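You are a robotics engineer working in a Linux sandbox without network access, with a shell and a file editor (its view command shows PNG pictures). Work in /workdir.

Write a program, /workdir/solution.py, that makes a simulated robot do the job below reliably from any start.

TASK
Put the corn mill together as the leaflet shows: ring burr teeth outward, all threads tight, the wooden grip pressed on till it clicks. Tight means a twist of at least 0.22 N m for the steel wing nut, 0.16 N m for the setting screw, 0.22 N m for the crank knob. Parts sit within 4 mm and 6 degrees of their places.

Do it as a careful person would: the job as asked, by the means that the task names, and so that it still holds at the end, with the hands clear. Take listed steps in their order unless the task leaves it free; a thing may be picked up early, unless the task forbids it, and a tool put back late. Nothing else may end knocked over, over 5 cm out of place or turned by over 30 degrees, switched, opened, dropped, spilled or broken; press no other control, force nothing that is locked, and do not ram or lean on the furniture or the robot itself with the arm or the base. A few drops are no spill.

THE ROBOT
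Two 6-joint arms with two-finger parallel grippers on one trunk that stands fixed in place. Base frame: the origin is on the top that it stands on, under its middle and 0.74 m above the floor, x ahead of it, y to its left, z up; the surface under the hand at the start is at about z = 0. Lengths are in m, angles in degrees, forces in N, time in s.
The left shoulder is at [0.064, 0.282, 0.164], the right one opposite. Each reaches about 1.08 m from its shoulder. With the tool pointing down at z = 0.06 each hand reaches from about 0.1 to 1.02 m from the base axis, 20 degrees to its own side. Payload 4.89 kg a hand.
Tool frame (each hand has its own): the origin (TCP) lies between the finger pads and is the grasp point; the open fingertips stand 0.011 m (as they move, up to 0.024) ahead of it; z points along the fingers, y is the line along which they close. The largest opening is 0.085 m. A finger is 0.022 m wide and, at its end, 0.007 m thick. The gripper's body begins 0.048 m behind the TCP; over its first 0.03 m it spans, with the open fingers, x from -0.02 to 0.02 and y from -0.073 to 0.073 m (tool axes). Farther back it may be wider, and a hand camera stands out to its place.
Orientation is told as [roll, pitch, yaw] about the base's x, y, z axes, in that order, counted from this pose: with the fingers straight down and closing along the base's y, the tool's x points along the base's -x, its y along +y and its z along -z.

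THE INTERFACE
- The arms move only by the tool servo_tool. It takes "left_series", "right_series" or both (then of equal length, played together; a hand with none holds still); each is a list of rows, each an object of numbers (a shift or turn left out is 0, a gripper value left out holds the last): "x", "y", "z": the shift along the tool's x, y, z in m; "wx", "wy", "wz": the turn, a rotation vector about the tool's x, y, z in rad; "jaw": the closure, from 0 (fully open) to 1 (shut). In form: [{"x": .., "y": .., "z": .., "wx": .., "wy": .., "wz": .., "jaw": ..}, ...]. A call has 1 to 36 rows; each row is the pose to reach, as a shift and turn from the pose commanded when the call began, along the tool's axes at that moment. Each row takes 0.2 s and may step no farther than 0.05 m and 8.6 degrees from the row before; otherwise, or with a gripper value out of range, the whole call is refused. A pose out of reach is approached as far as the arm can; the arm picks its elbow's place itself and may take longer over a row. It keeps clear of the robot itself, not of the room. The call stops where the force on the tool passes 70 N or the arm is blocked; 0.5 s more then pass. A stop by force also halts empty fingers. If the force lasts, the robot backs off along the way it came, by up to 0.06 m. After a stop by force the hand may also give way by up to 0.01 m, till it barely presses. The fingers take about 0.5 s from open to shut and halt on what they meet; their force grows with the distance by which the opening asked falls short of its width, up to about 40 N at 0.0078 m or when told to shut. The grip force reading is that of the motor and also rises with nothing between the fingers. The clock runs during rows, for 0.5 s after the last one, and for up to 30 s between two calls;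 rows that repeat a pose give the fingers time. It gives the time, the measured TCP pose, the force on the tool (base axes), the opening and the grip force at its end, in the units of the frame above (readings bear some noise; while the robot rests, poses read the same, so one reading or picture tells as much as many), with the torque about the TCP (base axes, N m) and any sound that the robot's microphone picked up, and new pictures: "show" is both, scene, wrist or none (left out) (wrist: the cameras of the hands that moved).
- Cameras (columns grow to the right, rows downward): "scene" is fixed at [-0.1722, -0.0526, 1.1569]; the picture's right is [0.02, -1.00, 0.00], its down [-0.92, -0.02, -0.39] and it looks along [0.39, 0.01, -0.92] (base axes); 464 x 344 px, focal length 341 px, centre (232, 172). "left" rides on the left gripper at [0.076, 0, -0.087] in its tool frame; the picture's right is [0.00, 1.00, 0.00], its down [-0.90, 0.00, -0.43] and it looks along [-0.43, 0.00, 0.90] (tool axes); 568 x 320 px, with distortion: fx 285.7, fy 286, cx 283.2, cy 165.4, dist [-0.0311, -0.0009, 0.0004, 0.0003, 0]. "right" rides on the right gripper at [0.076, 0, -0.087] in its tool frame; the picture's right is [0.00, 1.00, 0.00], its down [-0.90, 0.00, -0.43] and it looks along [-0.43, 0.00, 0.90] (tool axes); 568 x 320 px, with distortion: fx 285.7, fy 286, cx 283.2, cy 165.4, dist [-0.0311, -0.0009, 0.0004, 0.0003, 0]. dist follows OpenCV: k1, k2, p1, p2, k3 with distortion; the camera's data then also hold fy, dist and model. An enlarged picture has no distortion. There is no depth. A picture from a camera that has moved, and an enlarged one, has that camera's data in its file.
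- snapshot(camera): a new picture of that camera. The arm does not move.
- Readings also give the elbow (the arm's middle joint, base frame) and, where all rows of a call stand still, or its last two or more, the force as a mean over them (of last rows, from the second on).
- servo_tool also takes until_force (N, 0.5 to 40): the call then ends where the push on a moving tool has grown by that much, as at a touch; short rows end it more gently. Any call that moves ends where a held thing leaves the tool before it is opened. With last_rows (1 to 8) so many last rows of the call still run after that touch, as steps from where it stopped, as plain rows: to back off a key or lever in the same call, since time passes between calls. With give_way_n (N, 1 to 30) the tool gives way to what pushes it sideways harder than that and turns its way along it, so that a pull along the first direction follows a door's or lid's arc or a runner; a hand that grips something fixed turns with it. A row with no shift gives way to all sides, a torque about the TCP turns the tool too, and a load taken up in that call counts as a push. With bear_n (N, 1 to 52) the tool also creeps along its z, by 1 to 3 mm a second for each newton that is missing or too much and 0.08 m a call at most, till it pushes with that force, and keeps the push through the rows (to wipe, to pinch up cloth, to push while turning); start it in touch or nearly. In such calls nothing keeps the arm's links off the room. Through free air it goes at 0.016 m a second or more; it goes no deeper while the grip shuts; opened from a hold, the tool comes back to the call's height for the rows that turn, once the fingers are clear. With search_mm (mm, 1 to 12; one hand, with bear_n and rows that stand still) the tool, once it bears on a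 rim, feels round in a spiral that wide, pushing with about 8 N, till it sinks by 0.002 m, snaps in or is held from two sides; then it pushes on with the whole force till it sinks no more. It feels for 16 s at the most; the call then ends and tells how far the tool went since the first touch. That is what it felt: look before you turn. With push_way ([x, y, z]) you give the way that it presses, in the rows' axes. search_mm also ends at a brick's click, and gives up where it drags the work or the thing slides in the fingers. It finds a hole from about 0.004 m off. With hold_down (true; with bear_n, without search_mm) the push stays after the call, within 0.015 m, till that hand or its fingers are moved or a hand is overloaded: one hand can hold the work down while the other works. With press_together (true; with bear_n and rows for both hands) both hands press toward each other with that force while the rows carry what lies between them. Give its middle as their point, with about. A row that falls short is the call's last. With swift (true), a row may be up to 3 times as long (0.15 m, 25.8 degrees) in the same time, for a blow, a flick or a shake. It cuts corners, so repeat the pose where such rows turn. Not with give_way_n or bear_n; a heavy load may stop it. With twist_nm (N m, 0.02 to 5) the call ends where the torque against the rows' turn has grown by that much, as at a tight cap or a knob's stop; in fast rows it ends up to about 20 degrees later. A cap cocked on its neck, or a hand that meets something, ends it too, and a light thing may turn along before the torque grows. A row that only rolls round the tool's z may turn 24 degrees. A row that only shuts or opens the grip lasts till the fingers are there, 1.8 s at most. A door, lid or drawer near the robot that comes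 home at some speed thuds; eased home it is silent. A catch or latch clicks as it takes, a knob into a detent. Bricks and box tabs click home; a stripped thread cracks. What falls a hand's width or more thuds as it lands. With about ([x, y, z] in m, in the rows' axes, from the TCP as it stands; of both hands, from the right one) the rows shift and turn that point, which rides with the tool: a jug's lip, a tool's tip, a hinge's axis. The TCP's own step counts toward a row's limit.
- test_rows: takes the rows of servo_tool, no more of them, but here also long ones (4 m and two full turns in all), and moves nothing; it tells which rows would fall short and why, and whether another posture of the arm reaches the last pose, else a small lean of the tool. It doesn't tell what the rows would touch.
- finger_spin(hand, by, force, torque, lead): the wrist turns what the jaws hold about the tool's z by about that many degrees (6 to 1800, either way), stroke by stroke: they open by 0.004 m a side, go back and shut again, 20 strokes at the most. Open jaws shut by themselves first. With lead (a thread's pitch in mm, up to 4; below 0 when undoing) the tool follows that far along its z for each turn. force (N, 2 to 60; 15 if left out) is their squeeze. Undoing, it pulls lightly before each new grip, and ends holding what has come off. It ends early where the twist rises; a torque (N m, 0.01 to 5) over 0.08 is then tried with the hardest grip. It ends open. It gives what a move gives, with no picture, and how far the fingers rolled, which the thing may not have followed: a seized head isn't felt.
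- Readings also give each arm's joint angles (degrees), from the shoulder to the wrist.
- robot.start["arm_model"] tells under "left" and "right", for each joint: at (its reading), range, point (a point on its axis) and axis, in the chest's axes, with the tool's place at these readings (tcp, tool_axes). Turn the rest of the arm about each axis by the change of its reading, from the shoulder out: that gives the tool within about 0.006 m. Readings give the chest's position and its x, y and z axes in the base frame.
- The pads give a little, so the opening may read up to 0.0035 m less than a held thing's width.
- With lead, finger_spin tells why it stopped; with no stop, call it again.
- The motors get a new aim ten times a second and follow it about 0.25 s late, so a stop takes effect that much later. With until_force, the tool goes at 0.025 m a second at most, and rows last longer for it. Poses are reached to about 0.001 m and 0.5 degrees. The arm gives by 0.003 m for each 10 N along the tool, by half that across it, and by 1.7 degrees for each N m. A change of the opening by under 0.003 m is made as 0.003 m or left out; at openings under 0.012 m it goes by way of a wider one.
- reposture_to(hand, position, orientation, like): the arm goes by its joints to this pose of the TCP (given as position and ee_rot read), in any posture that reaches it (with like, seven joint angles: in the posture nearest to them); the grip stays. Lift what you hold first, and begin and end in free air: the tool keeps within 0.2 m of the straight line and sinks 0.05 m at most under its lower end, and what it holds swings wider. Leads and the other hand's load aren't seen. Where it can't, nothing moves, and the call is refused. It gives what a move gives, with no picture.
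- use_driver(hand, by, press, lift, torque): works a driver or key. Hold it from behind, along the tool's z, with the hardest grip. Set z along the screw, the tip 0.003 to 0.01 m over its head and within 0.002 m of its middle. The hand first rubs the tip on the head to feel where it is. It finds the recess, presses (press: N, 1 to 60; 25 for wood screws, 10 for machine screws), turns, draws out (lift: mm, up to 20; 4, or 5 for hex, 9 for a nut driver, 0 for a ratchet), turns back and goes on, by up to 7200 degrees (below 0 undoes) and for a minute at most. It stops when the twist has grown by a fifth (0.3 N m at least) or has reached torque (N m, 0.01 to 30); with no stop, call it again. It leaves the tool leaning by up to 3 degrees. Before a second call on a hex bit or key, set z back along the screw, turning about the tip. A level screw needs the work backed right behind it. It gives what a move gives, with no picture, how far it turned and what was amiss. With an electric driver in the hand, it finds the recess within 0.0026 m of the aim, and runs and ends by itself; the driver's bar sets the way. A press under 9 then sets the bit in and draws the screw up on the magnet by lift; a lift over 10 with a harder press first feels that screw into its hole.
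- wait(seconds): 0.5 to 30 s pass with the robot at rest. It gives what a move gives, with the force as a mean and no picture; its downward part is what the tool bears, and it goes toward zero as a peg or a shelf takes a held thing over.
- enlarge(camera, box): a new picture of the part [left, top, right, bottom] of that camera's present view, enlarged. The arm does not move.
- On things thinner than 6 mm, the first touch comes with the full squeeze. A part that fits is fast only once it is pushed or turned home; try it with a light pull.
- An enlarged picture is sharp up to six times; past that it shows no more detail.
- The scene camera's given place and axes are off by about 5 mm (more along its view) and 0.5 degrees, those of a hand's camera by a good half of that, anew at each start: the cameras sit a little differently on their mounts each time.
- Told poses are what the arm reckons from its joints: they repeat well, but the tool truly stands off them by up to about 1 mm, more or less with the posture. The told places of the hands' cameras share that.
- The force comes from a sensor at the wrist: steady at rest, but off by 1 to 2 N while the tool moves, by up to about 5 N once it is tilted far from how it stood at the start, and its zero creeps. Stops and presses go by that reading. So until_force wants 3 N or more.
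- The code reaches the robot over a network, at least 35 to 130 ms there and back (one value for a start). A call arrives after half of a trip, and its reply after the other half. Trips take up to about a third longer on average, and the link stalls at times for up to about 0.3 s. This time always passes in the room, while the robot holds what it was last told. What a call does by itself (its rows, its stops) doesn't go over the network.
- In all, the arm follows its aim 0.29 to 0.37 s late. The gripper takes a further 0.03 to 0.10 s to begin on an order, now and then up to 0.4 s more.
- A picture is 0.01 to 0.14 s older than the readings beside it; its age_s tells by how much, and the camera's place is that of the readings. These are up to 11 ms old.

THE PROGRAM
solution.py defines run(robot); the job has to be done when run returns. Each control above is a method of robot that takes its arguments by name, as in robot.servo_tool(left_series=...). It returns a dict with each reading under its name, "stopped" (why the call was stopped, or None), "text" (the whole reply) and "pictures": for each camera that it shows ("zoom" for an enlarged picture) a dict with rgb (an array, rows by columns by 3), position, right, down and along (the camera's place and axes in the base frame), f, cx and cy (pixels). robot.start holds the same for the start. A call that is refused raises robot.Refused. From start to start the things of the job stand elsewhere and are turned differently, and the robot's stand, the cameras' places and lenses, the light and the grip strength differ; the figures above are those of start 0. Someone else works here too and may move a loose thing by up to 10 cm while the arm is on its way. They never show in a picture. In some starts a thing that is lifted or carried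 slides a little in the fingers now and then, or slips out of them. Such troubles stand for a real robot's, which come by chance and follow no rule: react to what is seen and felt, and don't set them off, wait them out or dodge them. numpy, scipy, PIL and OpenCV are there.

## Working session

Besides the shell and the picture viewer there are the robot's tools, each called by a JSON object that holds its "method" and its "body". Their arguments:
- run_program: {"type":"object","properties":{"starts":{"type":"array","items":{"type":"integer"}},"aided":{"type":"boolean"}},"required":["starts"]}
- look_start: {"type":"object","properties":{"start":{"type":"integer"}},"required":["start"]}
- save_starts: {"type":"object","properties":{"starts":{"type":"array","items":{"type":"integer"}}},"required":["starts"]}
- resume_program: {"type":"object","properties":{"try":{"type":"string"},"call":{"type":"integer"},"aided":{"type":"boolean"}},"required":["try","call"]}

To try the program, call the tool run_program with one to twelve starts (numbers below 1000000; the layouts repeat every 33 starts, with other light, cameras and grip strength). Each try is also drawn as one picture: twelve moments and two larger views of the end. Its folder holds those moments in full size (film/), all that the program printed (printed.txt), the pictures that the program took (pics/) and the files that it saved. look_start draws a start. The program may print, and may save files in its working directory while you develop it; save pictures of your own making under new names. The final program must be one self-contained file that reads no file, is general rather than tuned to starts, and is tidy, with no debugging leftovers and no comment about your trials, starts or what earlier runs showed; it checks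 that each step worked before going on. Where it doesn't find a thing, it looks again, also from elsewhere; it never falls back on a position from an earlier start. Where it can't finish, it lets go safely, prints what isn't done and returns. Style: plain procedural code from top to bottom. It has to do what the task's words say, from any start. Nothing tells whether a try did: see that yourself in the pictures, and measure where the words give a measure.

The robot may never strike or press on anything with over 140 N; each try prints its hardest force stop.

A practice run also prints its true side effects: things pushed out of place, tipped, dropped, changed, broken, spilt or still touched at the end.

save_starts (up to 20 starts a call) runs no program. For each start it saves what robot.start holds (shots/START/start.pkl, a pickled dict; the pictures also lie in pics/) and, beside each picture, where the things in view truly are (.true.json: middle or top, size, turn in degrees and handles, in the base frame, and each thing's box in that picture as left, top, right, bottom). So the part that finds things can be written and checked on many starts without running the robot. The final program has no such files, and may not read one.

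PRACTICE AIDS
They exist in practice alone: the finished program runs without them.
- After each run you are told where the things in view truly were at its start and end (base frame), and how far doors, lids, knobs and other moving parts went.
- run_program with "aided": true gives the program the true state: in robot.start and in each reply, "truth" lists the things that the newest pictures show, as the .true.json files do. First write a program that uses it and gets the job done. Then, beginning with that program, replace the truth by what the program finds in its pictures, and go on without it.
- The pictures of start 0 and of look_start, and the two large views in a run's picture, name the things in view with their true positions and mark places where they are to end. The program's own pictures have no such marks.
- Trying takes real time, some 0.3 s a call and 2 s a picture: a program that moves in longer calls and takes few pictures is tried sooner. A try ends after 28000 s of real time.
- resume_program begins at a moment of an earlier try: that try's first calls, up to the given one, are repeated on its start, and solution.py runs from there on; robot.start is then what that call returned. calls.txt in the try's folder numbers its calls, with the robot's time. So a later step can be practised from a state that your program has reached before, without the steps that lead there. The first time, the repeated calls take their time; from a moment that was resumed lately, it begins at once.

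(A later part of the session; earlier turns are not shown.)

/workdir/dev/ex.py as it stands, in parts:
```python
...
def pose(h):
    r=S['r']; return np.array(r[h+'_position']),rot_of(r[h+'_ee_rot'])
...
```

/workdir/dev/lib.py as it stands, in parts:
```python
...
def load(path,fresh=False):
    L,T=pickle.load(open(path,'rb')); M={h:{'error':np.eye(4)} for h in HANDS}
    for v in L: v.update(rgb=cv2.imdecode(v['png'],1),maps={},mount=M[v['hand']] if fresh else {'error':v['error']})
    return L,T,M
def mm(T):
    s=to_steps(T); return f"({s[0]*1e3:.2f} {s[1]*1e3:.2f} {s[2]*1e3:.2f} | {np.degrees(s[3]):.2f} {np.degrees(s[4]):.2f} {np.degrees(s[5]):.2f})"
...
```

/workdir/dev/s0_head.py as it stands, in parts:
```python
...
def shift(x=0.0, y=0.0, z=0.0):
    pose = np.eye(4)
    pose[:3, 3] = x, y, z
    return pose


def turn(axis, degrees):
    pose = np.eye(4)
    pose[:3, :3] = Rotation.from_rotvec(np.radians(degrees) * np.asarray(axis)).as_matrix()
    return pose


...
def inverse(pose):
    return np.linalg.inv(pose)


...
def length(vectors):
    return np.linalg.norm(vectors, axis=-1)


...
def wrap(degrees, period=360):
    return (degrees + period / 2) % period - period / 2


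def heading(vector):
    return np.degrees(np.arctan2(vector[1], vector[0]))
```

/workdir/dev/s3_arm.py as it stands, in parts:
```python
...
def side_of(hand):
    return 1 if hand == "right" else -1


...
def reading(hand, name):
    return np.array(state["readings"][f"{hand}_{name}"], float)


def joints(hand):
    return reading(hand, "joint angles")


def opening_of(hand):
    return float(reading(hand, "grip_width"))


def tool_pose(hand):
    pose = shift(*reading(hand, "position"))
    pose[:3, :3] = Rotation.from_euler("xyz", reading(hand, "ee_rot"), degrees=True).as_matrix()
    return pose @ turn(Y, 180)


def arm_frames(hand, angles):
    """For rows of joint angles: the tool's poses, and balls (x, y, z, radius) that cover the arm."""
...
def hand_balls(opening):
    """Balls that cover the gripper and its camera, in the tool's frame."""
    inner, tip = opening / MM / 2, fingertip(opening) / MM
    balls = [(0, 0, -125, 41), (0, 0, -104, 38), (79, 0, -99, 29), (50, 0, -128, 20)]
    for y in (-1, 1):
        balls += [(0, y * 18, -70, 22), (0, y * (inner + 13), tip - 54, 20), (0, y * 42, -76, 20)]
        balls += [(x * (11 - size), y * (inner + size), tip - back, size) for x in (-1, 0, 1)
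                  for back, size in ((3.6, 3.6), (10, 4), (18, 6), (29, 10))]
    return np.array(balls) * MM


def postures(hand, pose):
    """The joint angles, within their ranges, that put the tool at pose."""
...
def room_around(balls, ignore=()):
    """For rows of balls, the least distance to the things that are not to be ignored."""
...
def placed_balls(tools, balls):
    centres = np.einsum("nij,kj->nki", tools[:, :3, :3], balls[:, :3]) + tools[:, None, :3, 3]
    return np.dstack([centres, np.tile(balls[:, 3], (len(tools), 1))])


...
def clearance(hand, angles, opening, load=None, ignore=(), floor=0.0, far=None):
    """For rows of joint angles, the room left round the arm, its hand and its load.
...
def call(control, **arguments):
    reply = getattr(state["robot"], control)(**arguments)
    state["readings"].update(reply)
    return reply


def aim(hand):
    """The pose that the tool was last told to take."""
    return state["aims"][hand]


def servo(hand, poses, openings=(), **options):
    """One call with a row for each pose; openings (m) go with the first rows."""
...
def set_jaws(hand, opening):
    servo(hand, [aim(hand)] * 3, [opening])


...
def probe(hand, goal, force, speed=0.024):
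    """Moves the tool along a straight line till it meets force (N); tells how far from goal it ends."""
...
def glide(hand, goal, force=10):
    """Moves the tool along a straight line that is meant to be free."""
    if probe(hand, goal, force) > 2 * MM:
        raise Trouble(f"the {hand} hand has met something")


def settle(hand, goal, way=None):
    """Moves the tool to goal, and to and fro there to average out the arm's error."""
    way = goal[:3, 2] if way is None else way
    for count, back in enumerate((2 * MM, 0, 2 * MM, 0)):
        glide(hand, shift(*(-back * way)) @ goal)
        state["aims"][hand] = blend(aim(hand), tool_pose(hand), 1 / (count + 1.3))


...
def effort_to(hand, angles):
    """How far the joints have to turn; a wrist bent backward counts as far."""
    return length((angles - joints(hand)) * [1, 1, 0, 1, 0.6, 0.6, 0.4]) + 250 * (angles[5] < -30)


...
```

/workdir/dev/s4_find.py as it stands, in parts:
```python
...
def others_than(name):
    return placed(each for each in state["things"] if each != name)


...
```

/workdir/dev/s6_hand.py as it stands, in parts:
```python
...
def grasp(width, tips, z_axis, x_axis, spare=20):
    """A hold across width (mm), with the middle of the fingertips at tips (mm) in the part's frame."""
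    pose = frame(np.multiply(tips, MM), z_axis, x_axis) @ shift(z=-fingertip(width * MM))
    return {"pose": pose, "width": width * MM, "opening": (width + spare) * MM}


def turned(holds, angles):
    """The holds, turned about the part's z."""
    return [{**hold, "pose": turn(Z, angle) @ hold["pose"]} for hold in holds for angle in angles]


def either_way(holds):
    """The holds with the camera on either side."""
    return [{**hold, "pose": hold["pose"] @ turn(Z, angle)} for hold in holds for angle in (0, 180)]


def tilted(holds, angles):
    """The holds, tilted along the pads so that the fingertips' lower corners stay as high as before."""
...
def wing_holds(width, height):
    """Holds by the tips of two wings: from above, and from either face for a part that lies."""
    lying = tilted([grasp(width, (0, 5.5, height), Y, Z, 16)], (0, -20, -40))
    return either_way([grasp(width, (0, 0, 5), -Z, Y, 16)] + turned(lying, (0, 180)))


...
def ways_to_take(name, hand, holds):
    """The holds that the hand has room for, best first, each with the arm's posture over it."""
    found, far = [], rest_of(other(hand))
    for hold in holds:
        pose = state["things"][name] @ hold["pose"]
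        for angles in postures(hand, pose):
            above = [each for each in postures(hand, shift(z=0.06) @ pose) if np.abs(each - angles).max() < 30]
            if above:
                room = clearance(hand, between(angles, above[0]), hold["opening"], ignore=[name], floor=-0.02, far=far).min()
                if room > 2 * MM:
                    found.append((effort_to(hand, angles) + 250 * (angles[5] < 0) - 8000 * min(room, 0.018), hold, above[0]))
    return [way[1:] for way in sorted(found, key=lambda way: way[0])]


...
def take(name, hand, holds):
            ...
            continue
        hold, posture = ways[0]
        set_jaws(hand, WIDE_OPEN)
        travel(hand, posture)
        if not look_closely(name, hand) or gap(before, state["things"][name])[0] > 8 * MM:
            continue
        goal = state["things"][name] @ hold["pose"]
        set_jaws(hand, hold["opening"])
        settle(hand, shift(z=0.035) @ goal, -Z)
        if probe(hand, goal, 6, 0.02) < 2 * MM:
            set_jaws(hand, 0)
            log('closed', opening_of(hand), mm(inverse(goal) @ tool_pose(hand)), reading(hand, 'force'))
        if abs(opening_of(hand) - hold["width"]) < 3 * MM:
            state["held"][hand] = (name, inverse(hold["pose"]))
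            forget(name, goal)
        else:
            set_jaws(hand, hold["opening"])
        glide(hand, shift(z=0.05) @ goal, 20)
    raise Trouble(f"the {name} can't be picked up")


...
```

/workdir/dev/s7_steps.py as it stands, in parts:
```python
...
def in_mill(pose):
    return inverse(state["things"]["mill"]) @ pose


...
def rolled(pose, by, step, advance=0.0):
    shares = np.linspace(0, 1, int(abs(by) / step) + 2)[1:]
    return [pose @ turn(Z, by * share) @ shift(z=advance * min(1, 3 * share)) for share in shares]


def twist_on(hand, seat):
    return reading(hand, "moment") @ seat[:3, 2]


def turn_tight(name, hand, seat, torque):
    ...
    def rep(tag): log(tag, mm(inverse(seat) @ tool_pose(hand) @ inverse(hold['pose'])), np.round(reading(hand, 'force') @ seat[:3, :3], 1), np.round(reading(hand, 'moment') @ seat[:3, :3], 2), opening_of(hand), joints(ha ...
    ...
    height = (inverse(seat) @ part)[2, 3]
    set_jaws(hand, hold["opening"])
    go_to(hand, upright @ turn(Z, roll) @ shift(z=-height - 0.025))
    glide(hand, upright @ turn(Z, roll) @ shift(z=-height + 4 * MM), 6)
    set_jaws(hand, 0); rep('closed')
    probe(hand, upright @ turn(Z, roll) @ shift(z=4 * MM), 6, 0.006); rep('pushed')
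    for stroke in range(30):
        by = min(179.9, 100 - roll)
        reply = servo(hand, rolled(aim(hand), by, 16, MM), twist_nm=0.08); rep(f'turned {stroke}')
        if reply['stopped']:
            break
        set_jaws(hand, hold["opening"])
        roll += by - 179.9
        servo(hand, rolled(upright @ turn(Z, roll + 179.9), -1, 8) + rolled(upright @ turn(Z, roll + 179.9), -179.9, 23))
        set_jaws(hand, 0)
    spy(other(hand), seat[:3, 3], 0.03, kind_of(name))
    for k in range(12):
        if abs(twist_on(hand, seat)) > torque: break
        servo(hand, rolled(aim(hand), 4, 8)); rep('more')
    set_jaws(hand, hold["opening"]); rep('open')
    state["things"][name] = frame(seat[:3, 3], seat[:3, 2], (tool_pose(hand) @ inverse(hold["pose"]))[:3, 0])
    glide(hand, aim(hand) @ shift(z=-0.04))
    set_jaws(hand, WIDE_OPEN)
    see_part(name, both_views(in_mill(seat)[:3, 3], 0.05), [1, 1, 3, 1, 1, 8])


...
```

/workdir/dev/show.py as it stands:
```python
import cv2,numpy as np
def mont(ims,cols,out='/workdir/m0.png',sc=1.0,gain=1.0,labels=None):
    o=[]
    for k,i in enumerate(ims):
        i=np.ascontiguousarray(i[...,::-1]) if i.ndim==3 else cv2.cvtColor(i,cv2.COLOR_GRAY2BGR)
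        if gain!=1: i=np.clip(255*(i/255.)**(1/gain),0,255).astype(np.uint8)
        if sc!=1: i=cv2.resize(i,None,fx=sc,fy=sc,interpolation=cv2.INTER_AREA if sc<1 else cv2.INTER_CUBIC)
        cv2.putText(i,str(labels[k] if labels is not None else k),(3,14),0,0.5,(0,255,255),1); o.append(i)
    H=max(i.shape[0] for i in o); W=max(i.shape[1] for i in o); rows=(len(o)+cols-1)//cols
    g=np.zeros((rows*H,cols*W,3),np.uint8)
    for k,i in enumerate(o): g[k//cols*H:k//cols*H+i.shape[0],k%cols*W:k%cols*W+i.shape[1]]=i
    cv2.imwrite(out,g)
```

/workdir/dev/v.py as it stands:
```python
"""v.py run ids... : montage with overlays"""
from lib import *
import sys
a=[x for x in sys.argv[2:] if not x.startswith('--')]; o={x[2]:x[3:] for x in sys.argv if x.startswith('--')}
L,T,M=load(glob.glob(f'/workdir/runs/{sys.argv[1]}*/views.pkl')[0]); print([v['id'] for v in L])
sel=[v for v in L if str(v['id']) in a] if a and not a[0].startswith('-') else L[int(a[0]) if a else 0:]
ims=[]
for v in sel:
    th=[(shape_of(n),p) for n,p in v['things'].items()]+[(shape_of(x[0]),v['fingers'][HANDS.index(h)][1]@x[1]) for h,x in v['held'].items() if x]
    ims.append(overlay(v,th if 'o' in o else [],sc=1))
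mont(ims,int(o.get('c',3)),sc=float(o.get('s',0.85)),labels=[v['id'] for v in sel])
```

```bash
cd /workdir/dev && cat > t.py <<'E'
from lib import *
L,T,M=load(f'/workdir/runs/025_start0/views.pkl'); v=L[-1]
state.update(things=v['things'],held=dict.fromkeys(HANDS),readings={f'{h}_{k}':x for h in HANDS for k,x in (('joint angles',v['joints'][h]),('grip_width',.085))})
print(mm(in_mill(v['tool'])),np.round(in_mill(v['tool']),2))
for dz in (0,-.02,-.04,-.06):
    B=placed_balls((shift(z=dz)@v['tool'])[None],hand_balls(.05))[0]
    print(dz,np.round(room_around(B[:,None],['nut 2'])*1e3)[[0,1,2,3,4,5,6,19,20,21]])
E
python t.py; python v.py 025_start0 290 302 372 --s0.8 --c3; ls ../runs/025_start0/film
```

```text
(-46.39 115.98 32.71 | -83.02 -58.56 81.85) [[ 0.02 -0.01 -1.   -0.05]
 [ 0.95 -0.32  0.02  0.12]
 [-0.32 -0.95  0.    0.03]
 [ 0.    0.    0.    1.  ]]
0 [27. 10. 60. 60. 25. 35. 36. 18. 11.  9.]
-0.02 [ 8.  7. 60. 60. 25. 35. 36. 18. 11.  9.]
-0.04 [ 3.  7. 60. 60. 25. 35. 36. 18. 24.  9.]
-0.06 [ 3.  7. 60. 60. 25. 39. 36. 18. 32.  9.]
[2, 4, 7, 9, 11, 13, 16, 19, 22, 24, 26, 28, 31, 34, 36, 39, 41, 44, 48, 51, 68, 69, 84, 96, 97, 99, 100, 108, 109, 121, 122, 128, 144, 145, 146, 152, 153, 158, 159, 165, 182, 183, 188, 189, 193, 194, 202, 223, 224, 229, 230, 234, 235, 290, 302, 303, 312, 324, 336, 348, 360, 372]
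00_0s.png
01_27s.png
02_62s.png
03_99s.png
04_129s.png
05_184s.png
06_233s.png
07_322s.png
08_406s.png
09_503s.png
10_693s.png
11_730s.png
```

View /workdir/runs/025_start0/film.png

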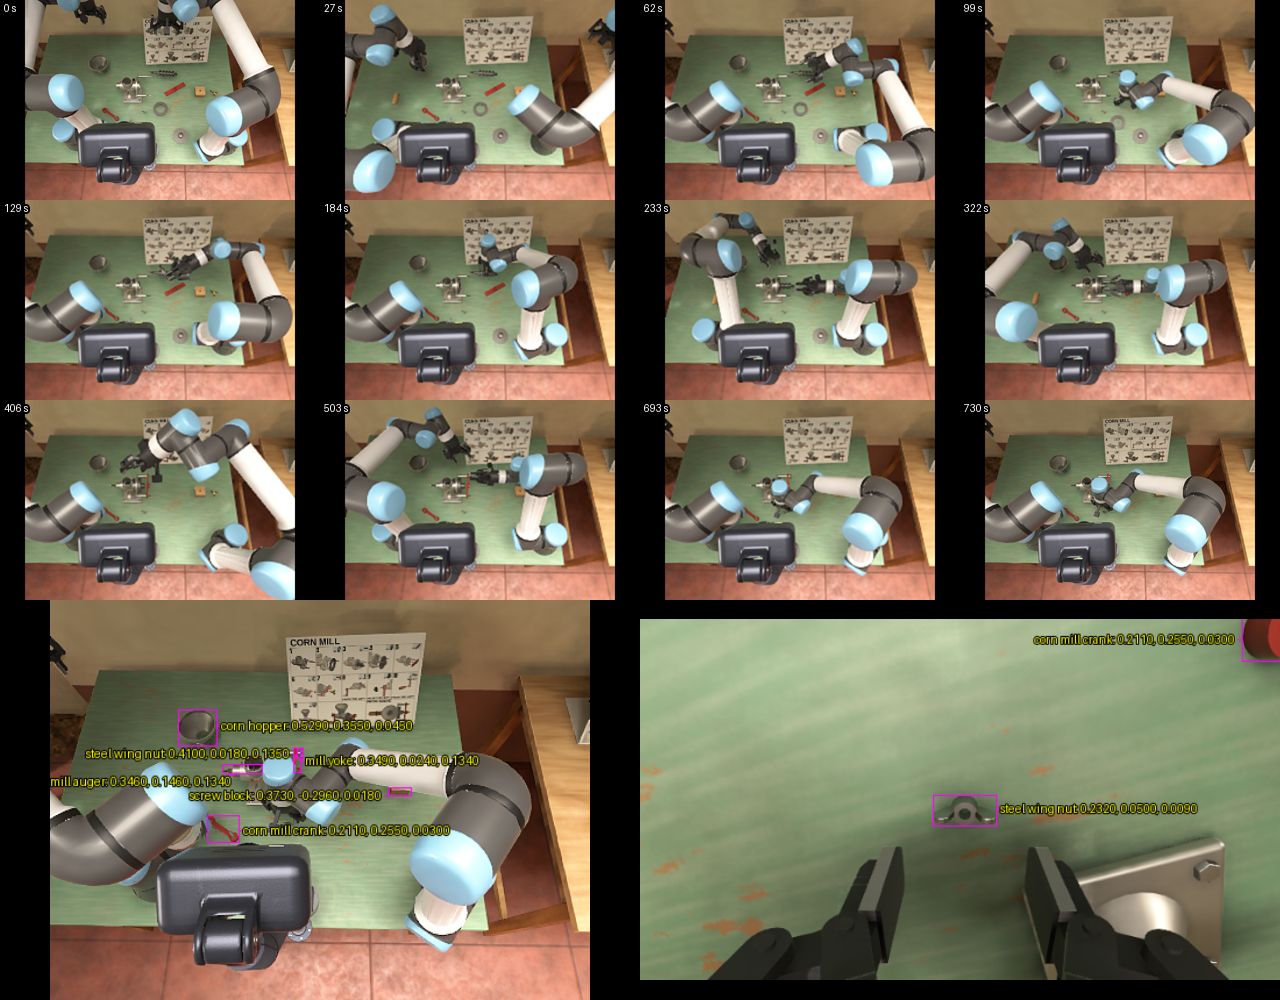

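```bash
cd /workdir/dev && python - <<'E'
s=open('s3_arm.py').read()
s=s.replace("balls = [(0, 0, -125, 41), (0, 0, -104, 38), (79, 0, -99, 29), (50, 0, -128, 20)]","balls = [(0, 0, -130, 49), (0, 0, -106, 43), (79, 0, -99, 32), (50, 0, -128, 26)]")
s=s.replace("balls += [(0, y * 18, -70, 22), (0, y * (inner + 13), tip - 54, 20), (0, y * 42, -76, 20)]","balls += [(0, y * 18, -70, 24), (0, y * (inner + 13), tip - 54, 23), (0, y * 44, -78, 24)]")
open('s3_arm.py','w').write(s)
s=open('s6_hand.py').read()
s=s.replace("postures(hand, shift(z=0.06) @ pose)","postures(hand, pose @ shift(z=-0.06))")
s=s.replace('''        settle(hand, shift(z=0.035) @ goal, -Z)
        if probe(hand, goal, 6, 0.02) < 2 * MM:
            set_jaws(hand, 0)
            log('closed', opening_of(hand), mm(inverse(goal) @ tool_pose(hand)), reading(hand, 'force'))
''','''        settle(hand, goal @ shift(z=-0.035))
        if probe(hand, goal, 6, 0.02) < 2 * MM:
            set_jaws(hand, 0)
        else:
            holds = [each for each in holds if each is not hold]
        log('closed', opening_of(hand), mm(inverse(goal) @ tool_pose(hand)), reading(hand, 'force'))
''')
s=s.replace("glide(hand, shift(z=0.05) @ goal, 20)","glide(hand, goal @ shift(z=-0.05), 20)")
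s=s.replace('''    return either_way([grasp(width, (0, 0, 5), -Z, Y, 16)] + turned(lying, (0, 180)))''','''    standing = tilted([grasp(width, (0, 0, 5), -Z, Y, 16)], (0, -20, 20, -40, 40))
    return either_way(standing + turned(lying, (0, 180)))''')
s=s.replace("found.append((effort_to(hand, angles) + 250 * (angles[5] < 0) - 8000 * min(room, 0.018), hold, above[0]))","found.append((effort_to(hand, angles) + 250 * (angles[5] < 0) + 300 * length(pose[:2, 2]) - 10000 * min(room, 0.018), hold, above[0]))")
s=s.replace('''        for angles in postures(hand, pose):
            above''','''        for angles in postures(hand, pose) if pose[2, 2] < -0.5 else ():
            above''')
open('s6_hand.py','w').write(s)
s=open('s7_steps.py').read()
s=s.replace('''    for k in range(12):
        if abs(twist_on(hand, seat)) > torque: break
        servo(hand, rolled(aim(hand), 4, 8)); rep('more')
''','''    if joints(hand)[6] * side_of(hand) > 30:
        set_jaws(hand, hold["opening"]); servo(hand, rolled(aim(hand), -179.9, 23)); set_jaws(hand, 0)
    for k in range(16):
        if abs(twist_on(hand, seat)) > torque: break
        servo(hand, rolled(aim(hand), 7, 8)); rep('more')
        r=servo(hand, [aim(hand)]*4); rep('rows'); call('wait', seconds=1); rep('wait')
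    log(r['text'])
''')
s=s.replace("twist_nm=0.08); rep(f'turned {stroke}')\n        if reply['stopped']:\n","twist_nm=0.08)\n        if reply['stopped']:\n            rep(f'turned {stroke}')\n")
open('s7_steps.py','w').write(s)
E
```

```text
(no output)
```

{"method": "run_program", "body": {"starts": [1], "aided": true}}

```text
start 1: the program ran to its end; ended at 1362 s after 643 calls; force stops 0; side effects: corn crank is still touched; picture: runs/026_start1/film.png
truly, at the start (base frame, m): ring burr middle [0.367, -0.13, 0.005], turned 148.0 degrees; mill auger middle [0.504, -0.244, 0.02], turned 19.0 degrees; hub burr middle [0.222, -0.421, 0.015], turned -121.0 degrees; mill yoke middle [0.149, 0.024, 0.01], turned 20.0 degrees; corn mill crank middle [0.117, 0.204, 0.03], turned -123.0 degrees; corn hopper middle [0.53, 0.305, 0.045], turned 65.0 degrees; steel wing nut middle [0.553, 0.108, 0.009], turned 37.0 degrees; setting screw middle [0.252, -0.167, 0.009], turned -152.0 degrees; crank knob middle [0.375, 0.261, 0.01], turned -70.0 degrees; crank grip middle [0.353, 0.183, 0.015], turned -2.0 degrees; leaflet middle [0.681, -0.186, 0.133], turned -87.0 degrees; screw block middle [0.399, -0.408, 0.018], turned -88.0 degrees
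truly, at the end (base frame, m): ring burr middle [0.365, -0.033, 0.134], turned 2.0 degrees; mill auger middle [0.362, 0.033, 0.134], turned 0.0 degrees; hub burr middle [0.365, -0.054, 0.134], turned -178.0 degrees; mill yoke middle [0.366, -0.088, 0.134], turned 150.0 degrees; corn mill crank middle [0.117, 0.204, 0.08], turned -123.0 degrees; corn hopper middle [0.53, 0.305, 0.045], turned 65.0 degrees; steel wing nut middle [0.429, -0.093, 0.135], turned -178.0 degrees; crank knob middle [0.375, 0.261, 0.01], turned -70.0 degrees; crank grip middle [0.353, 0.183, 0.015], turned -2.0 degrees
```

```bash
cd /workdir && awk '/see yoke/{f=1} f' runs/026_start1/log.txt | grep -v -e anchor -e '^left_' -e '^chest' -e 'right_[pej]' | sed 's/  */ /g' | sed -E '/(more|rows|wait) \(/s/\(.*\| [^ ]+ [^ ]+ /(/' | cut -c1-220
```

```text
[213 476s] see yoke (-1.08 -0.23 50.43 | 1.85 -0.13 179.94) 0.85
[213 476s] truth yoke [-0.8 -0.5 59.6] -88.0 90
[218 490s] close nut 1 (-1.17 0.17 -0.05 | 0.10 -0.01 0.07) 0.59 [ 36.3 37.4 0. 78.5 115.8 90.1 89.6]
[225 502s] closed 0.0336 (-0.29 0.19 -0.32 | -0.22 0.16 -0.17) [-0.2 -0.2 0.9]
[236 526s] load nut 1 (-0.51 0.34 -0.79 | 2.65 1.50 -0.27) 0.71 at (0.06 -62.70 86.91 | -2.37 4.25 179.75)
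[236 526s] truth nut [ -0.8 -63.1 97.1] 94.0 91
[242 532s] load nut 1 (0.17 -0.06 -0.60 | 0.30 -0.41 -0.12) 0.72 at (-0.29 -61.93 79.83 | -1.72 0.79 179.65)
[242 532s] truth nut [ -0.7 -63.3 90.1] 94.0 91
[243 536s] push (-0.61 -0.64 5.61 | 0.10 1.11 -0.04) [ 0.9 -1.9 0.7] [ 0.22 0.14 -0. ]
[247 540s] see nut 1 (0.26 -61.98 63.96 | -0.84 1.58 179.72) 0.72
[247 540s] truth nut [ 0.3 -63. 73.1] 9.0 90
[252 554s] closed (0.20 -0.25 3.38 | 0.04 -0.31 -0.31) [-0.9 0.8 0.7] [-0.15 -0.2 0.01] 0.0332 [ 13.3 -91. ]
[253 555s] pushed (0.20 -0.25 3.38 | 0.04 -0.31 -0.31) [-0.7 1. 1.2] [-0.22 -0.17 -0. ] 0.0332 [ 13.3 -91. ]
[298 678s] call 298 servo_tool {'twist_nm': 0.08} ['stopped in row 12 (right hand): the torque grew by the amount asked; the commanded pose is now the measured one']
[298 678s] turned 11 (0.16 -1.10 0.80 | -0.00 -0.40 -174.61) [ 2.9 1.6 -1.2] [-0.22 -0.3 -0.12] 0.0336 [12.7 84.8]
[299 678s] truth nut [ 0.3 -63.3 67.1] 2.0 90
[303 685s] more (-0.81) [-0.5 1.8 0.5] [-0.24 -0.17 0.17] 0.0336 [ 12.8 -88.6]
[304 686s] rows (-1.11) [-0.8 1.7 0.3] [-0.23 -0.05 0.13] 0.0336 [ 12.8 -88.4]
[305 688s] wait (-1.11) [-0.5 1.8 -0.3] [-0.24 -0.15 0.12] 0.0336 [ 12.8 -88.4]
[306 689s] more (-7.51) [ 1.4 1.2 -0.9] [-0.18 -0.29 0.33] 0.0336 [ 12.8 -82.4]
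[307 691s] rows (-8.21) [-0.9 0.5 1.5] [-0.14 -0. -0.07] 0.0336 [ 12.8 -81.6]
[308 692s] wait (-8.21) [-0.8 1.6 -0.4] [-0.23 -0.31 0.04] 0.0336 [ 12.8 -81.5]
[309 693s] more (-14.71) [-0.4 1.2 0.5] [-0.21 -0.13 0.34] 0.0336 [ 12.8 -75.3]
[310 695s] rows (-15.11) [0.4 0.9 0.4] [-0.18 -0.06 0.16] 0.0336 [ 12.8 -74.8]
[311 696s] wait (-15.21) [-1. 0.9 1. ] [-0.25 -0.24 -0.15] 0.0336 [ 12.8 -74.7]
[312 698s] more (-21.91) [-0.9 1.5 0.2] [-0.24 -0.14 0.19] 0.0332 [ 12.8 -68.2]
[313 699s] rows (-22.31) [ 0.2 1.4 -1. ] [-0.23 -0.37 0.08] 0.0332 [ 12.8 -68. ]
[314 701s] wait (-22.41) [ 1.2 1.3 -1. ] [-0.24 -0.38 0.05] 0.0332 [ 12.8 -68.1]
[315 702s] more (-29.21) [-0.5 1.4 0.1] [-0.23 -0.22 0.05] 0.0324 [ 12.8 -60.1]
[316 703s] rows (-29.51) [-0.9 0.9 1.5] [-0.18 -0.07 -0.25] 0.0324 [ 12.8 -59.8]
[317 705s] wait (-29.51) [ 1.1 1.9 -1.4] [-0.26 -0.21 -0. ] 0.0324 [ 12.8 -59.7]
[318 706s] more (-36.51) [-0.9 1.7 0.6] [-0.21 -0.14 -0.1 ] 0.0312 [ 12.8 -53. ]
[319 708s] rows (-36.71) [-1. 1.3 0.6] [-0.2 -0.18 -0.23] 0.0308 [ 12.8 -52.9]
[320 709s] wait (-36.71) [-0.8 1.2 -0.1] [-0.21 -0.19 -0.13] 0.0308 [ 12.8 -52.9]
[321 710s] more (-43.91) [-0.7 1.4 0.2] [-0.18 -0.13 -0.28] 0.0288 [ 12.9 -45.7]
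[322 712s] rows (-43.41) [-0.8 1.6 0. ] [-0.22 -0.12 -0.02] 0.0132 [ 12.9 -46. ]
[323 714s] wait (-43.41) [-1. 1.3 0. ] [-0.21 -0.16 -0.01] 0.0132 [ 12.9 -46. ]
[324 716s] more (-50.21) [-1.4 1.9 0. ] [-0.22 -0.06 0.03] 0.0132 [ 12.8 -38.7]
[325 717s] rows (-50.21) [-0.9 1.9 -0.1] [-0.18 -0.03 0.03] 0.0132 [ 12.8 -38.7]
[326 719s] wait (-50.21) [-1.1 2. 0.3] [-0.19 -0.02 0.02] 0.0132 [ 12.8 -38.6]
[327 720s] more (-57.21) [-2.2 2.1 0.7] [-0.21 0.02 0.03] 0.0132 [ 12.9 -31.8]
[328 722s] rows (-57.21) [-1.7 2.2 0.3] [-0.21 0.09 -0. ] 0.0132 [ 12.9 -31.9]
[329 723s] wait (-57.21) [-1.8 2.2 0.5] [-0.23 0.07 -0.03] 0.0132 [ 12.9 -31.9]
[330 724s] more (-63.91) [-6.8 2.8 0.7] [-0.2 0.05 0.13] 0.0132 [ 12.9 -24.8]
[331 726s] rows (-64.01) [-8.2 2.7 -1. ] [-0.21 0.13 0.09] 0.0132 [ 12.9 -24.6]
[332 728s] wait (-64.01) [-8.3 3.1 -0.1] [-0.25 0.06 0.03] 0.0132 [ 12.9 -24.6]
[333 729s] more (-70.81) [-1.6 4. 2.1] [-0.03 0.01 0.2 ] 0.0132 [ 12.9 -18.4]
[334 730s] rows (-71.01) [-0.9 5. 2.7] [-0.05 0.02 0.13] 0.0132 [ 12.8 -18.1]
[335 732s] wait (-71.11) [-1. 5.3 2.9] [-0.07 -0.03 0.08] 0.0132 [ 12.8 -18.1]
[336 733s] more (-77.92) [-1. 4.8 2.1] [-0.09 -0.07 0.2 ] 0.0136 [ 13.1 -10.7]
[337 734s] rows (-78.22) [-1.2 5. 2.8] [-0.08 -0.06 0.1 ] 0.0136 [ 13. -10.3]
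[338 736s] wait (-78.32) [-1.3 5.8 2.4] [-0.2 -0.01 0.12] 0.0136 [ 12.9 -10.2]
[339 737s] more (-85.11) [-0.7 5.7 2. ] [-0.12 -0.05 0.15] 0.0136 [13.2 -4.7]
[340 739s] rows (-85.21) [-0.6 5.4 2. ] [-0.08 -0.1 0. ] 0.0136 [13.1 -4.6]
[341 740s] wait (-85.21) [-0.9 5.4 1.9] [-0.06 -0.14 0.04] 0.0136 [13. -4.5]
[342 741s] more (-91.91) [-0.8 5.6 2.6] [-0.13 -0.13 0.12] 0.014 [13.1 2. ]
[343 743s] rows (-92.01) [-1. 5.4 2.9] [-0.13 -0.16 0.03] 0.014 [13.1 2.2]
[344 745s] wait (-92.11) [-1. 5.7 1.7] [-0.21 -0.14 0.06] 0.014 [13.1 2.2]
[345 746s] more (-99.11) [-0.6 4.8 2.4] [-0.09 -0.08 0.06] 0.0136 [13.1 9.4]
[346 747s] rows (-99.31) [-0.7 5.6 2. ] [-0.22 -0.1 0.02] 0.0136 [13.1 9.5]
[347 749s] wait (-99.31) [-0.8 5.2 1.2] [-0.14 -0.1 0. ] 0.0136 [13.1 9.5]
[348 750s] more (-106.21) [-0.6 5.1 2.5] [-0.12 -0.08 0. ] 0.0132 [13.1 15.4]
[349 752s] rows (-106.31) [-0.5 4.9 1.9] [-0.13 -0.06 -0.06] 0.0132 [13.1 15.5]
[350 753s] wait (-106.41) [-0.5 4.9 1.3] [-0.16 -0.07 -0.05] 0.0132 [13.1 15.5]
[350 753s] time_s: 751.5
right_force: [-4.8, -2.1, -0.5]
right_mean force: [-4.91, -2.36, -0.72]
right_moment: [0.06, 0.06, -0.13]
right_grip_width: 0.0132
right_finger_force: 31.8
right joints allow a turn about the tool's z of: [160.0, -190.0]
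[351 756s] open (0.25 -0.74 1.40 | 0.34 0.05 -106.41) [-0.5 1.4 0.5] [-0.21 -0.11 0.03] 0.05 [13.1 15.7]
[355 760s] see nut 1 (-0.46 -61.71 58.62 | -0.03 -0.58 -105.77) 0.25
[355 760s] truth nut [ 0.3 -63.3 67.1] -178.0 90
[361 777s] close nut 2 (-0.64 -0.38 -0.04 | 0.01 0.02 -0.00) 0.52 [ 52.8 6.8 0. 124.3 131.2 90.3 59.9]
[368 789s] closed 0.0336 (0.47 -0.26 -0.18 | -0.09 0.17 0.26) [-0.5 0.5 1.1]
[380 816s] load nut 2 (-0.81 0.06 -1.33 | -0.19 -0.13 -0.29) 0.72 at (1.73 61.90 86.76 | -0.29 -0.20 179.69)
[380 816s] truth nut [ 0.3 -63.3 67.1] -178.0 90
[380 816s] truth nut [ 1.1 61. 97.2] 71.0 90
[386 822s] load nut 2 (-0.26 -0.21 0.09 | -0.83 0.05 0.08) 0.7 at (0.09 62.28 79.63 | 0.26 -1.35 179.96)
[386 822s] truth nut [ 0.3 -63.3 67.1] -178.0 90
[386 822s] truth nut [-0.9 61.8 90.2] 99.0 89
[387 824s] push (-0.64 0.17 15.54 | -0.46 -0.07 -0.03) [-0.9 -1.7 -0.7] [0.34 0.21 0.02]
[389 827s] push (0.06 -0.01 16.63 | 0.04 -0.07 -0.03) [ 0.4 -1.6 0.4] [0.24 0.19 0.02]
[391 830s] push (0.95 0.21 17.35 | 0.04 -0.07 -0.03) [ 0.8 -1.5 0.8] [0.26 0.15 0.02]
[393 833s] push (-0.54 -0.08 15.65 | 0.04 -0.07 -0.03) [-0.1 -3.1 -0.6] [0.19 0.14 0.02]
[395 836s] push (-0.43 -0.28 5.72 | 0.14 -0.07 -0.03) [ 0.2 -0.7 0.7] [0.27 0.19 0.03]
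[399 841s] see nut 2 (0.92 62.05 63.93 | -0.46 0.69 179.94) 0.67
[399 841s] truth nut [ 0.3 -63.3 67.1] -178.0 90
[399 841s] truth nut [ 0.1 61.1 73.2] -176.0 90
[404 854s] closed (0.11 0.16 3.66 | 0.04 -0.31 0.09) [-1.1 -0.1 3. ] [-0.2 -0.22 0.05] 0.0332 [ 20.4 -90.8]
[405 855s] pushed (0.11 0.16 3.66 | 0.04 -0.31 -0.01) [-1. 1.1 1. ] [-0.22 -0.22 0.06] 0.0332 [ 20.5 -90.8]
[450 971s] call 450 servo_tool {'twist_nm': 0.08} ['stopped in row 12 (right hand): the torque grew by the amount asked; the commanded pose is now the measured one']
[450 971s] turned 11 (-0.08 -1.12 0.61 | -0.14 -0.10 -175.81) [-1. 2.7 1.8] [-0.35 -0.14 -0.09] 0.0336 [19.6 86. ]
[451 971s] truth nut [ 0.3 -63.3 67.1] -178.0 90
[451 971s] truth nut [ 0.1 60.8 67.2] -177.0 90
[455 978s] more (-2.31) [ 4.7 2.1 -1.1] [-0.28 -0.24 0.18] 0.0336 [ 19.7 -87.3]
[456 980s] rows (-2.51) [0.7 2.5 0.4] [-0.35 -0.17 -0.02] 0.0336 [ 19.7 -86.8]
[457 981s] wait (-2.51) [-1.2 0.4 0.7] [-0.17 -0.28 -0.1 ] 0.0336 [ 19.7 -86.6]
[458 982s] more (-9.11) [-1.2 2.7 0.8] [-0.28 -0.12 0.18] 0.0336 [ 19.8 -80.2]
[459 984s] rows (-9.51) [-1.3 0.9 0.5] [-0.23 -0.24 -0.07] 0.0336 [ 19.8 -80.2]
[460 986s] wait (-9.51) [-1.4 1.4 1.7] [-0.27 -0.27 -0.19] 0.0336 [ 19.8 -80.2]
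[461 986s] more (-16.11) [-1.3 1.3 0.5] [-0.28 -0.21 0.32] 0.0336 [ 19.8 -73.3]
[462 988s] rows (-16.41) [-1. 0.2 -0.5] [-0.27 -0.15 0.23] 0.0336 [ 19.8 -73. ]
[463 990s] wait (-16.41) [0.9 1.2 0.4] [-0.2 -0.09 0.16] 0.0336 [ 19.8 -72.9]
[464 991s] more (-22.71) [-0.6 1.3 -0.3] [-0.27 -0.15 0.32] 0.0336 [ 19.8 -67.4]
[465 992s] rows (-23.01) [-0.9 2.3 0. ] [-0.35 -0.25 0.1 ] 0.0336 [ 19.8 -66.9]
[466 994s] wait (-23.11) [-0.5 1.9 0.3] [-0.29 -0.15 0.09] 0.0336 [ 19.8 -66.8]
[467 995s] more (-30.11) [-0.8 1.3 0.7] [-0.22 -0.2 0.19] 0.0336 [ 19.8 -59.5]
[468 996s] rows (-30.31) [ 0.7 1.7 -0.3] [-0.24 -0.22 0.11] 0.0332 [ 19.8 -59.2]
[469 998s] wait (-30.41) [ 1.4 1.7 -0.1] [-0.24 -0.11 0.11] 0.0332 [ 19.8 -59. ]
[470 999s] more (-37.31) [-0.5 1.8 0. ] [-0.25 -0.13 0.07] 0.0328 [ 19.8 -52.2]
[471 1001s] rows (-37.31) [-0.9 1.8 0.1] [-0.24 -0.12 0.01] 0.0328 [ 19.8 -52.2]
[472 1002s] wait (-37.31) [-0.6 1.8 0. ] [-0.26 -0.09 0.02] 0.0328 [ 19.8 -52.2]
[473 1003s] more (-44.81) [-0.4 1.8 0.4] [-0.26 -0.09 -0.1 ] 0.0312 [ 19.8 -44.8]
[474 1005s] rows (-44.81) [-1. 1.9 0.4] [-0.27 -0.18 -0.09] 0.0312 [ 19.8 -44.9]
[475 1007s] wait (-44.91) [-0.8 2.2 0.2] [-0.32 -0.17 -0.18] 0.0312 [ 19.8 -44.8]
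[476 1008s] more (-52.11) [-1.2 2.5 0.2] [-0.24 -0.11 -0.27] 0.0292 [ 19.9 -37.3]
[477 1010s] rows (-51.61) [-1.3 3.9 1. ] [-0.26 -0.19 -0.01] 0.0132 [ 19.9 -37.8]
[478 1012s] wait (-51.51) [-1.3 4.1 0.9] [-0.26 -0.18 -0. ] 0.0128 [ 19.9 -37.9]
[479 1013s] more (-58.31) [-1.3 5.6 2.3] [-0.21 -0.1 0.06] 0.0128 [ 20. -30.6]
[480 1014s] rows (-58.41) [-1.2 5.5 2.6] [-0.28 -0.09 0.04] 0.0128 [ 20. -30.3]
[481 1016s] wait (-58.41) [-0.8 5.6 2.2] [-0.23 0.04 0.04] 0.0128 [ 20. -30.3]
[482 1017s] more (-65.11) [-1.6 5.3 2.5] [-0.1 -0.07 0.13] 0.0128 [ 19.9 -23.7]
[483 1019s] rows (-65.21) [-1.3 5.3 2. ] [-0.12 0.04 0.1 ] 0.0128 [ 19.9 -23.8]
[484 1020s] wait (-65.21) [-1.4 6.2 2.8] [-0.23 -0.05 0.11] 0.0128 [ 19.9 -23.8]
[485 1021s] more (-71.81) [-1.2 5.8 2.7] [-0.19 0.01 0.18] 0.0132 [ 20. -17.4]
[486 1023s] rows (-72.01) [-0.9 5.9 2.2] [-0.18 -0.04 0.13] 0.0132 [ 20. -17.4]
[487 1024s] wait (-72.01) [-1.9 6. 2.8] [-0.18 0.05 0.02] 0.0132 [ 20. -17.3]
[488 1026s] more (-79.01) [-0.7 6.3 2.5] [-0.28 -0.11 0.22] 0.0132 [ 20. -10.5]
[489 1028s] rows (-79.21) [-1.1 5.7 2.3] [-0.24 -0.17 0.16] 0.0132 [ 20. -10.5]
[490 1029s] wait (-79.21) [-1.2 6.2 2.7] [-0.26 -0.19 0.11] 0.0132 [ 20. -10.4]
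[491 1030s] more (-85.84) [-1. 5.4 2.4] [-0.17 -0.08 0.19] 0.0136 [20.2 -2.8]
[492 1032s] rows (-86.05) [-0.9 5.7 2.2] [-0.24 -0.04 0.18] 0.0136 [20.1 -2.4]
[493 1034s] wait (-86.15) [-1.3 5.8 2.5] [-0.24 -0.02 0.1 ] 0.0136 [20.1 -2.3]
[494 1035s] more (-93.20) [-1. 5.2 1.9] [-0.17 -0.16 0.18] 0.0136 [20.1 4.1]
[495 1036s] rows (-93.30) [-0.7 5.4 2.8] [-0.23 -0.14 0.07] 0.0136 [20.1 4.3]
[496 1038s] wait (-93.40) [-1.1 5.2 1.8] [-0.17 -0.15 0.11] 0.0136 [20.1 4.3]
[497 1039s] more (-100.11) [-0.6 4.2 4.8] [-0.18 -0.12 0.11] 0.014 [20. 10.7]
[498 1041s] rows (-100.31) [-0.8 4. 6. ] [-0.2 -0.07 0.01] 0.014 [20. 10.9]
[499 1042s] wait (-100.41) [-1. 4.3 5. ] [-0.28 -0.19 0.03] 0.014 [20. 11.]
[500 1044s] more (-107.31) [-1. 4.6 4.6] [-0.17 -0.18 0.03] 0.0136 [20. 17.5]
[501 1045s] rows (-107.31) [-0.9 4.8 5.2] [-0.28 -0.16 -0.02] 0.0136 [20. 17.8]
[502 1047s] wait (-107.41) [-0.4 4.4 5.5] [-0.22 -0.12 -0.04] 0.0136 [20. 17.9]
[502 1047s] time_s: 1045.1
right_force: [-4.6, -5.4, -0.9]
right_mean force: [-4.45, -5.07, -0.83]
right_moment: [0.16, 0.03, -0.28]
right_grip_width: 0.0136
right_finger_force: 31.9
right joints allow a turn about the tool's z of: [150.0, -190.0]
[503 1050s] open (-0.09 -0.43 1.19 | 0.07 0.31 -107.41) [-0.9 1.9 0.6] [-0.28 -0.15 -0.01] 0.0504 [20. 17.8]
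[507 1054s] see nut 2 (-0.72 62.25 58.98 | 0.14 -0.46 -104.60) 0.22
[507 1054s] truth nut [ 0.3 -63.3 67.1] -178.0 90
[507 1054s] truth nut [ 0.1 60.8 67.2] 2.0 90
[514 1075s] close screw (1.52 0.08 0.30 | -0.01 1.28 0.03) 0.78 [ 62.3 9.7 0. 126.7 111.8 122.8 -49.2]
[521 1087s] closed 0.0396 (-0.32 -0.01 -0.16 | -0.02 0.21 -0.17) [-1. 0.4 1.6]
[532 1115s] load screw (0.21 -0.00 -2.33 | -0.84 -0.34 -0.40) 0.7 at (-0.41 -0.31 106.30 | -0.91 -0.09 -0.15)
[532 1115s] truth screw [ -0.8 -0.8 103.7] -121.0 90
[538 1120s] load screw (0.62 -0.07 0.36 | 0.08 -0.05 0.14) 0.76 at (-0.23 -0.93 100.90 | 0.08 -0.40 -0.18)
[538 1120s] truth screw [-0.8 -1. 97.7] 160.0 90
[539 1125s] push (0.38 -0.14 8.87 | 0.18 -0.53 -0.42) [1. 1.1 0.2] [-0.08 0.04 -0. ]
[541 1129s] call 541 servo_tool {'until_force': 10} ['the right wrist leant on something, up to 14 N']
[543 1129s] see screw (-3.06 -0.01 78.30 | -0.82 1.91 -1.10) 0.66
[543 1129s] truth screw [-0.8 -0.9 74.7] -178.0 90
[548 1143s] closed (-0.14 0.28 6.10 | 0.24 0.19 -1.30) [-0.6 1.6 0.5] [-0.24 -0.1 0.01] 0.0392 [ 18.7 -88.2]
[549 1144s] pushed (-0.40 0.55 5.29 | 0.24 0.09 -1.30) [-0.3 1.4 0.8] [-0.27 -0.14 0.03] 0.0392 [ 18.6 -88.5]
[594 1265s] call 594 servo_tool {'twist_nm': 0.08} ['stopped in row 12 (right hand): the torque grew by the amount asked; the commanded pose is now the measured one']
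[594 1265s] turned 11 (-0.49 0.51 0.68 | -0.10 0.17 -162.40) [-0.6 1.6 0. ] [-0.22 -0.14 -0.13] 0.0392 [17.6 72.8]
[595 1265s] truth screw [-0.8 -0.3 65.6] 2.0 90
[599 1272s] more (11.60) [5.9 2. 0. ] [-0.23 -0.08 0.23] 0.0392 [ 17.6 -101.9]
[600 1274s] rows (11.60) [ 5.7 1.9 -0.2] [-0.21 -0.1 0.23] 0.0392 [ 17.5 -101.9]
[601 1276s] wait (11.50) [5.7 1.7 0.1] [-0.2 -0.07 0.22] 0.0392 [ 17.5 -101.9]
[602 1277s] more (4.60) [5.2 1.6 0. ] [-0.19 -0.26 0.3 ] 0.0392 [ 17.5 -94.6]
[603 1278s] rows (4.60) [5.8 1.6 0.2] [-0.22 -0.23 0.29] 0.0392 [ 17.5 -94.5]
[604 1280s] wait (4.60) [ 5.5 1.4 -0.2] [-0.19 -0.26 0.28] 0.0392 [ 17.5 -94.5]
[605 1281s] more (-2.30) [4.2 4.7 1.9] [-0.22 -0.14 0.36] 0.0396 [ 17.6 -87.4]
[606 1282s] rows (-2.40) [4.5 4.5 1.9] [-0.2 -0.17 0.34] 0.0396 [ 17.7 -87.3]
[607 1284s] wait (-2.50) [4.6 4. 2.3] [-0.17 -0.18 0.22] 0.0396 [ 17.7 -87.2]
[608 1285s] more (-9.40) [ 6. 2.1 -0.3] [-0.24 -0.26 0.3 ] 0.0396 [ 17.7 -81. ]
[609 1287s] rows (-9.40) [ 5.8 2.1 -0.1] [-0.24 -0.25 0.29] 0.0396 [ 17.7 -80.9]
[610 1288s] wait (-9.40) [5.6 1.6 0.1] [-0.18 -0.25 0.3 ] 0.0396 [ 17.7 -80.8]
[610 1288s] time_s: 1286.9
right_force: [-2.1, 0.0, 5.8]
right_mean force: [-1.82, -0.07, 5.86]
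right_moment: [0.26, -0.28, -0.24]
right_grip_width: 0.0396
right_finger_force: 32.4
right joints allow a turn about the tool's z of: [250.0, -90.0]
[611 1290s] open (-0.10 0.82 0.77 | 0.13 -0.10 -9.40) [-0.5 1.2 0.4] [-0.2 -0.09 -0.01] 0.056 [ 17.7 -80.9]
[615 1295s] see screw (-0.87 0.07 67.44 | -0.35 -0.37 -0.92) 0.77
[615 1295s] truth screw [-0.8 -0.3 65.6] -178.0 90
[627 1327s] see auger (0.45 0.08 -88.84 | 0.11 -0.29 -1.43) 0.69
[627 1327s] truth auger [ -0.9 -0.3 -61.3] 0.0 90
[635 1346s] close crank (0.11 -0.18 0.03 | 0.06 0.17 0.09) 0.9 [ 42.9 0.1 0. 131.8 -48.4 -89.8 -79.5]
[642 1359s] closed 0.016 (0.18 -0.00 -0.02 | -0.15 -0.24 0.28) [ 0.1 0. -0.4]
[643 1362s] TROUBLE the left arm has no room where it has to go
[643 1362s] TROUBLE the left arm has no room where it has to go
```

```bash
cd /workdir/dev && cat > t.py <<'E'
from lib import *
L,T,M=load(f'/workdir/runs/026_start1/views.pkl'); V={v['id']:v for v in L}
def at(v): state.update(things=dict(v['things']),held=dict(v['held']),readings={f'{h}_{k}':x for h in HANDS for k,x in (('joint angles',v['joints'][h]),('grip_width',.055))})
for i in (538,542):
    v=V[i]; at(v); print(v['joints'],clearance('right',v['joints']['right'],.055))
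    t,arm=arm_frames('right',v['joints']['right']); print(np.round(arm[0,17:],3)); print(np.round(t[0],2))
for ids,n in (((354,355),'nut 1'),((506,507),'nut 2')):
    at(V[ids[0]]); P=state['things'][n]
    r=sorted([fit([V[i] for i in ids],SHAPES['nut'],P@turn(Z,a),[1,1,2,1,1,10],others_than(n)) for a in range(0,180,15)],key=lambda m:-m[1])
    print([(round(wrap(heading(in_mill(p)[:3,0]),180)),round(s,2)) for p,s in r])
E
python t.py; python v.py 026_start1 354 355 537 538 614 615 --s0.8 --c3
```

```text
{'left': array([ 28.8,  10.9,   0. ,  98.3, 107.4,  59.6,  24.9]), 'right': array([ -1.3,  34.9,   0. , 100.5,  45.4,  54.4,  90. ])} [0.0123]
[[ 0.578 -0.447  0.233  0.046]
 [ 0.58  -0.372  0.233  0.046]
 [ 0.581 -0.298  0.254  0.046]
 [ 0.581 -0.298  0.199  0.046]
 [ 0.597 -0.31   0.134  0.044]
 [ 0.557 -0.28   0.134  0.044]
 [ 0.517 -0.25   0.134  0.044]]
[[ 0.6   0.   -0.8   0.39]
 [ 0.8   0.    0.6  -0.15]
 [ 0.   -1.   -0.    0.13]
 [ 0.    0.    0.    1.  ]]
{'left': array([ 28.8,  10.9,   0. ,  98.3, 107.4,  59.6,  24.9]), 'right': array([-0.8, 37.3,  0. , 96. , 43.3, 53.9, 90. ])} [-0.0087]
[[ 0.603 -0.443  0.233  0.046]
 [ 0.604 -0.368  0.233  0.046]
 [ 0.605 -0.294  0.253  0.046]
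 [ 0.605 -0.294  0.198  0.046]
 [ 0.621 -0.306  0.133  0.044]
 [ 0.581 -0.276  0.133  0.044]
 [ 0.541 -0.246  0.133  0.044]]
[[ 0.6   0.   -0.8   0.41]
 [ 0.8   0.    0.6  -0.15]
 [ 0.   -1.   -0.    0.13]
 [ 0.    0.    0.    1.  ]]
[(-3, 0.67), (-3, 0.67), (-3, 0.67), (-3, 0.67), (-16, 0.42), (23, 0.34), (-43, 0.29), (73, 0.26), (-77, 0.26), (74, 0.25), (-76, 0.25), (-54, 0.21)]
[(-10, 0.64), (-10, 0.64), (-10, 0.64), (-10, 0.64), (-24, 0.4), (12, 0.38), (25, 0.31), (-52, 0.28), (-69, 0.23), (75, 0.22), (-85, 0.22), (44, 0.21)]
[2, 4, 7, 9, 11, 13, 16, 19, 22, 24, 26, 28, 31, 34, 36, 39, 41, 44, 60, 61, 75, 87, 88, 90, 91, 98, 99, 111, 112, 117, 134, 146, 147, 148, 154, 155, 160, 161, 167, 184, 201, 202, 207, 208, 212, 213, 218, 235, 236, 241, 242, 246, 247, 299, 354, 355, 361, 379, 380, 385, 386, 398, 399, 451, 506, 507, 514, 531, 532, 537, 538, 542, 543, 595, 614, 615, 619, 622, 624, 626, 627, 635]
```

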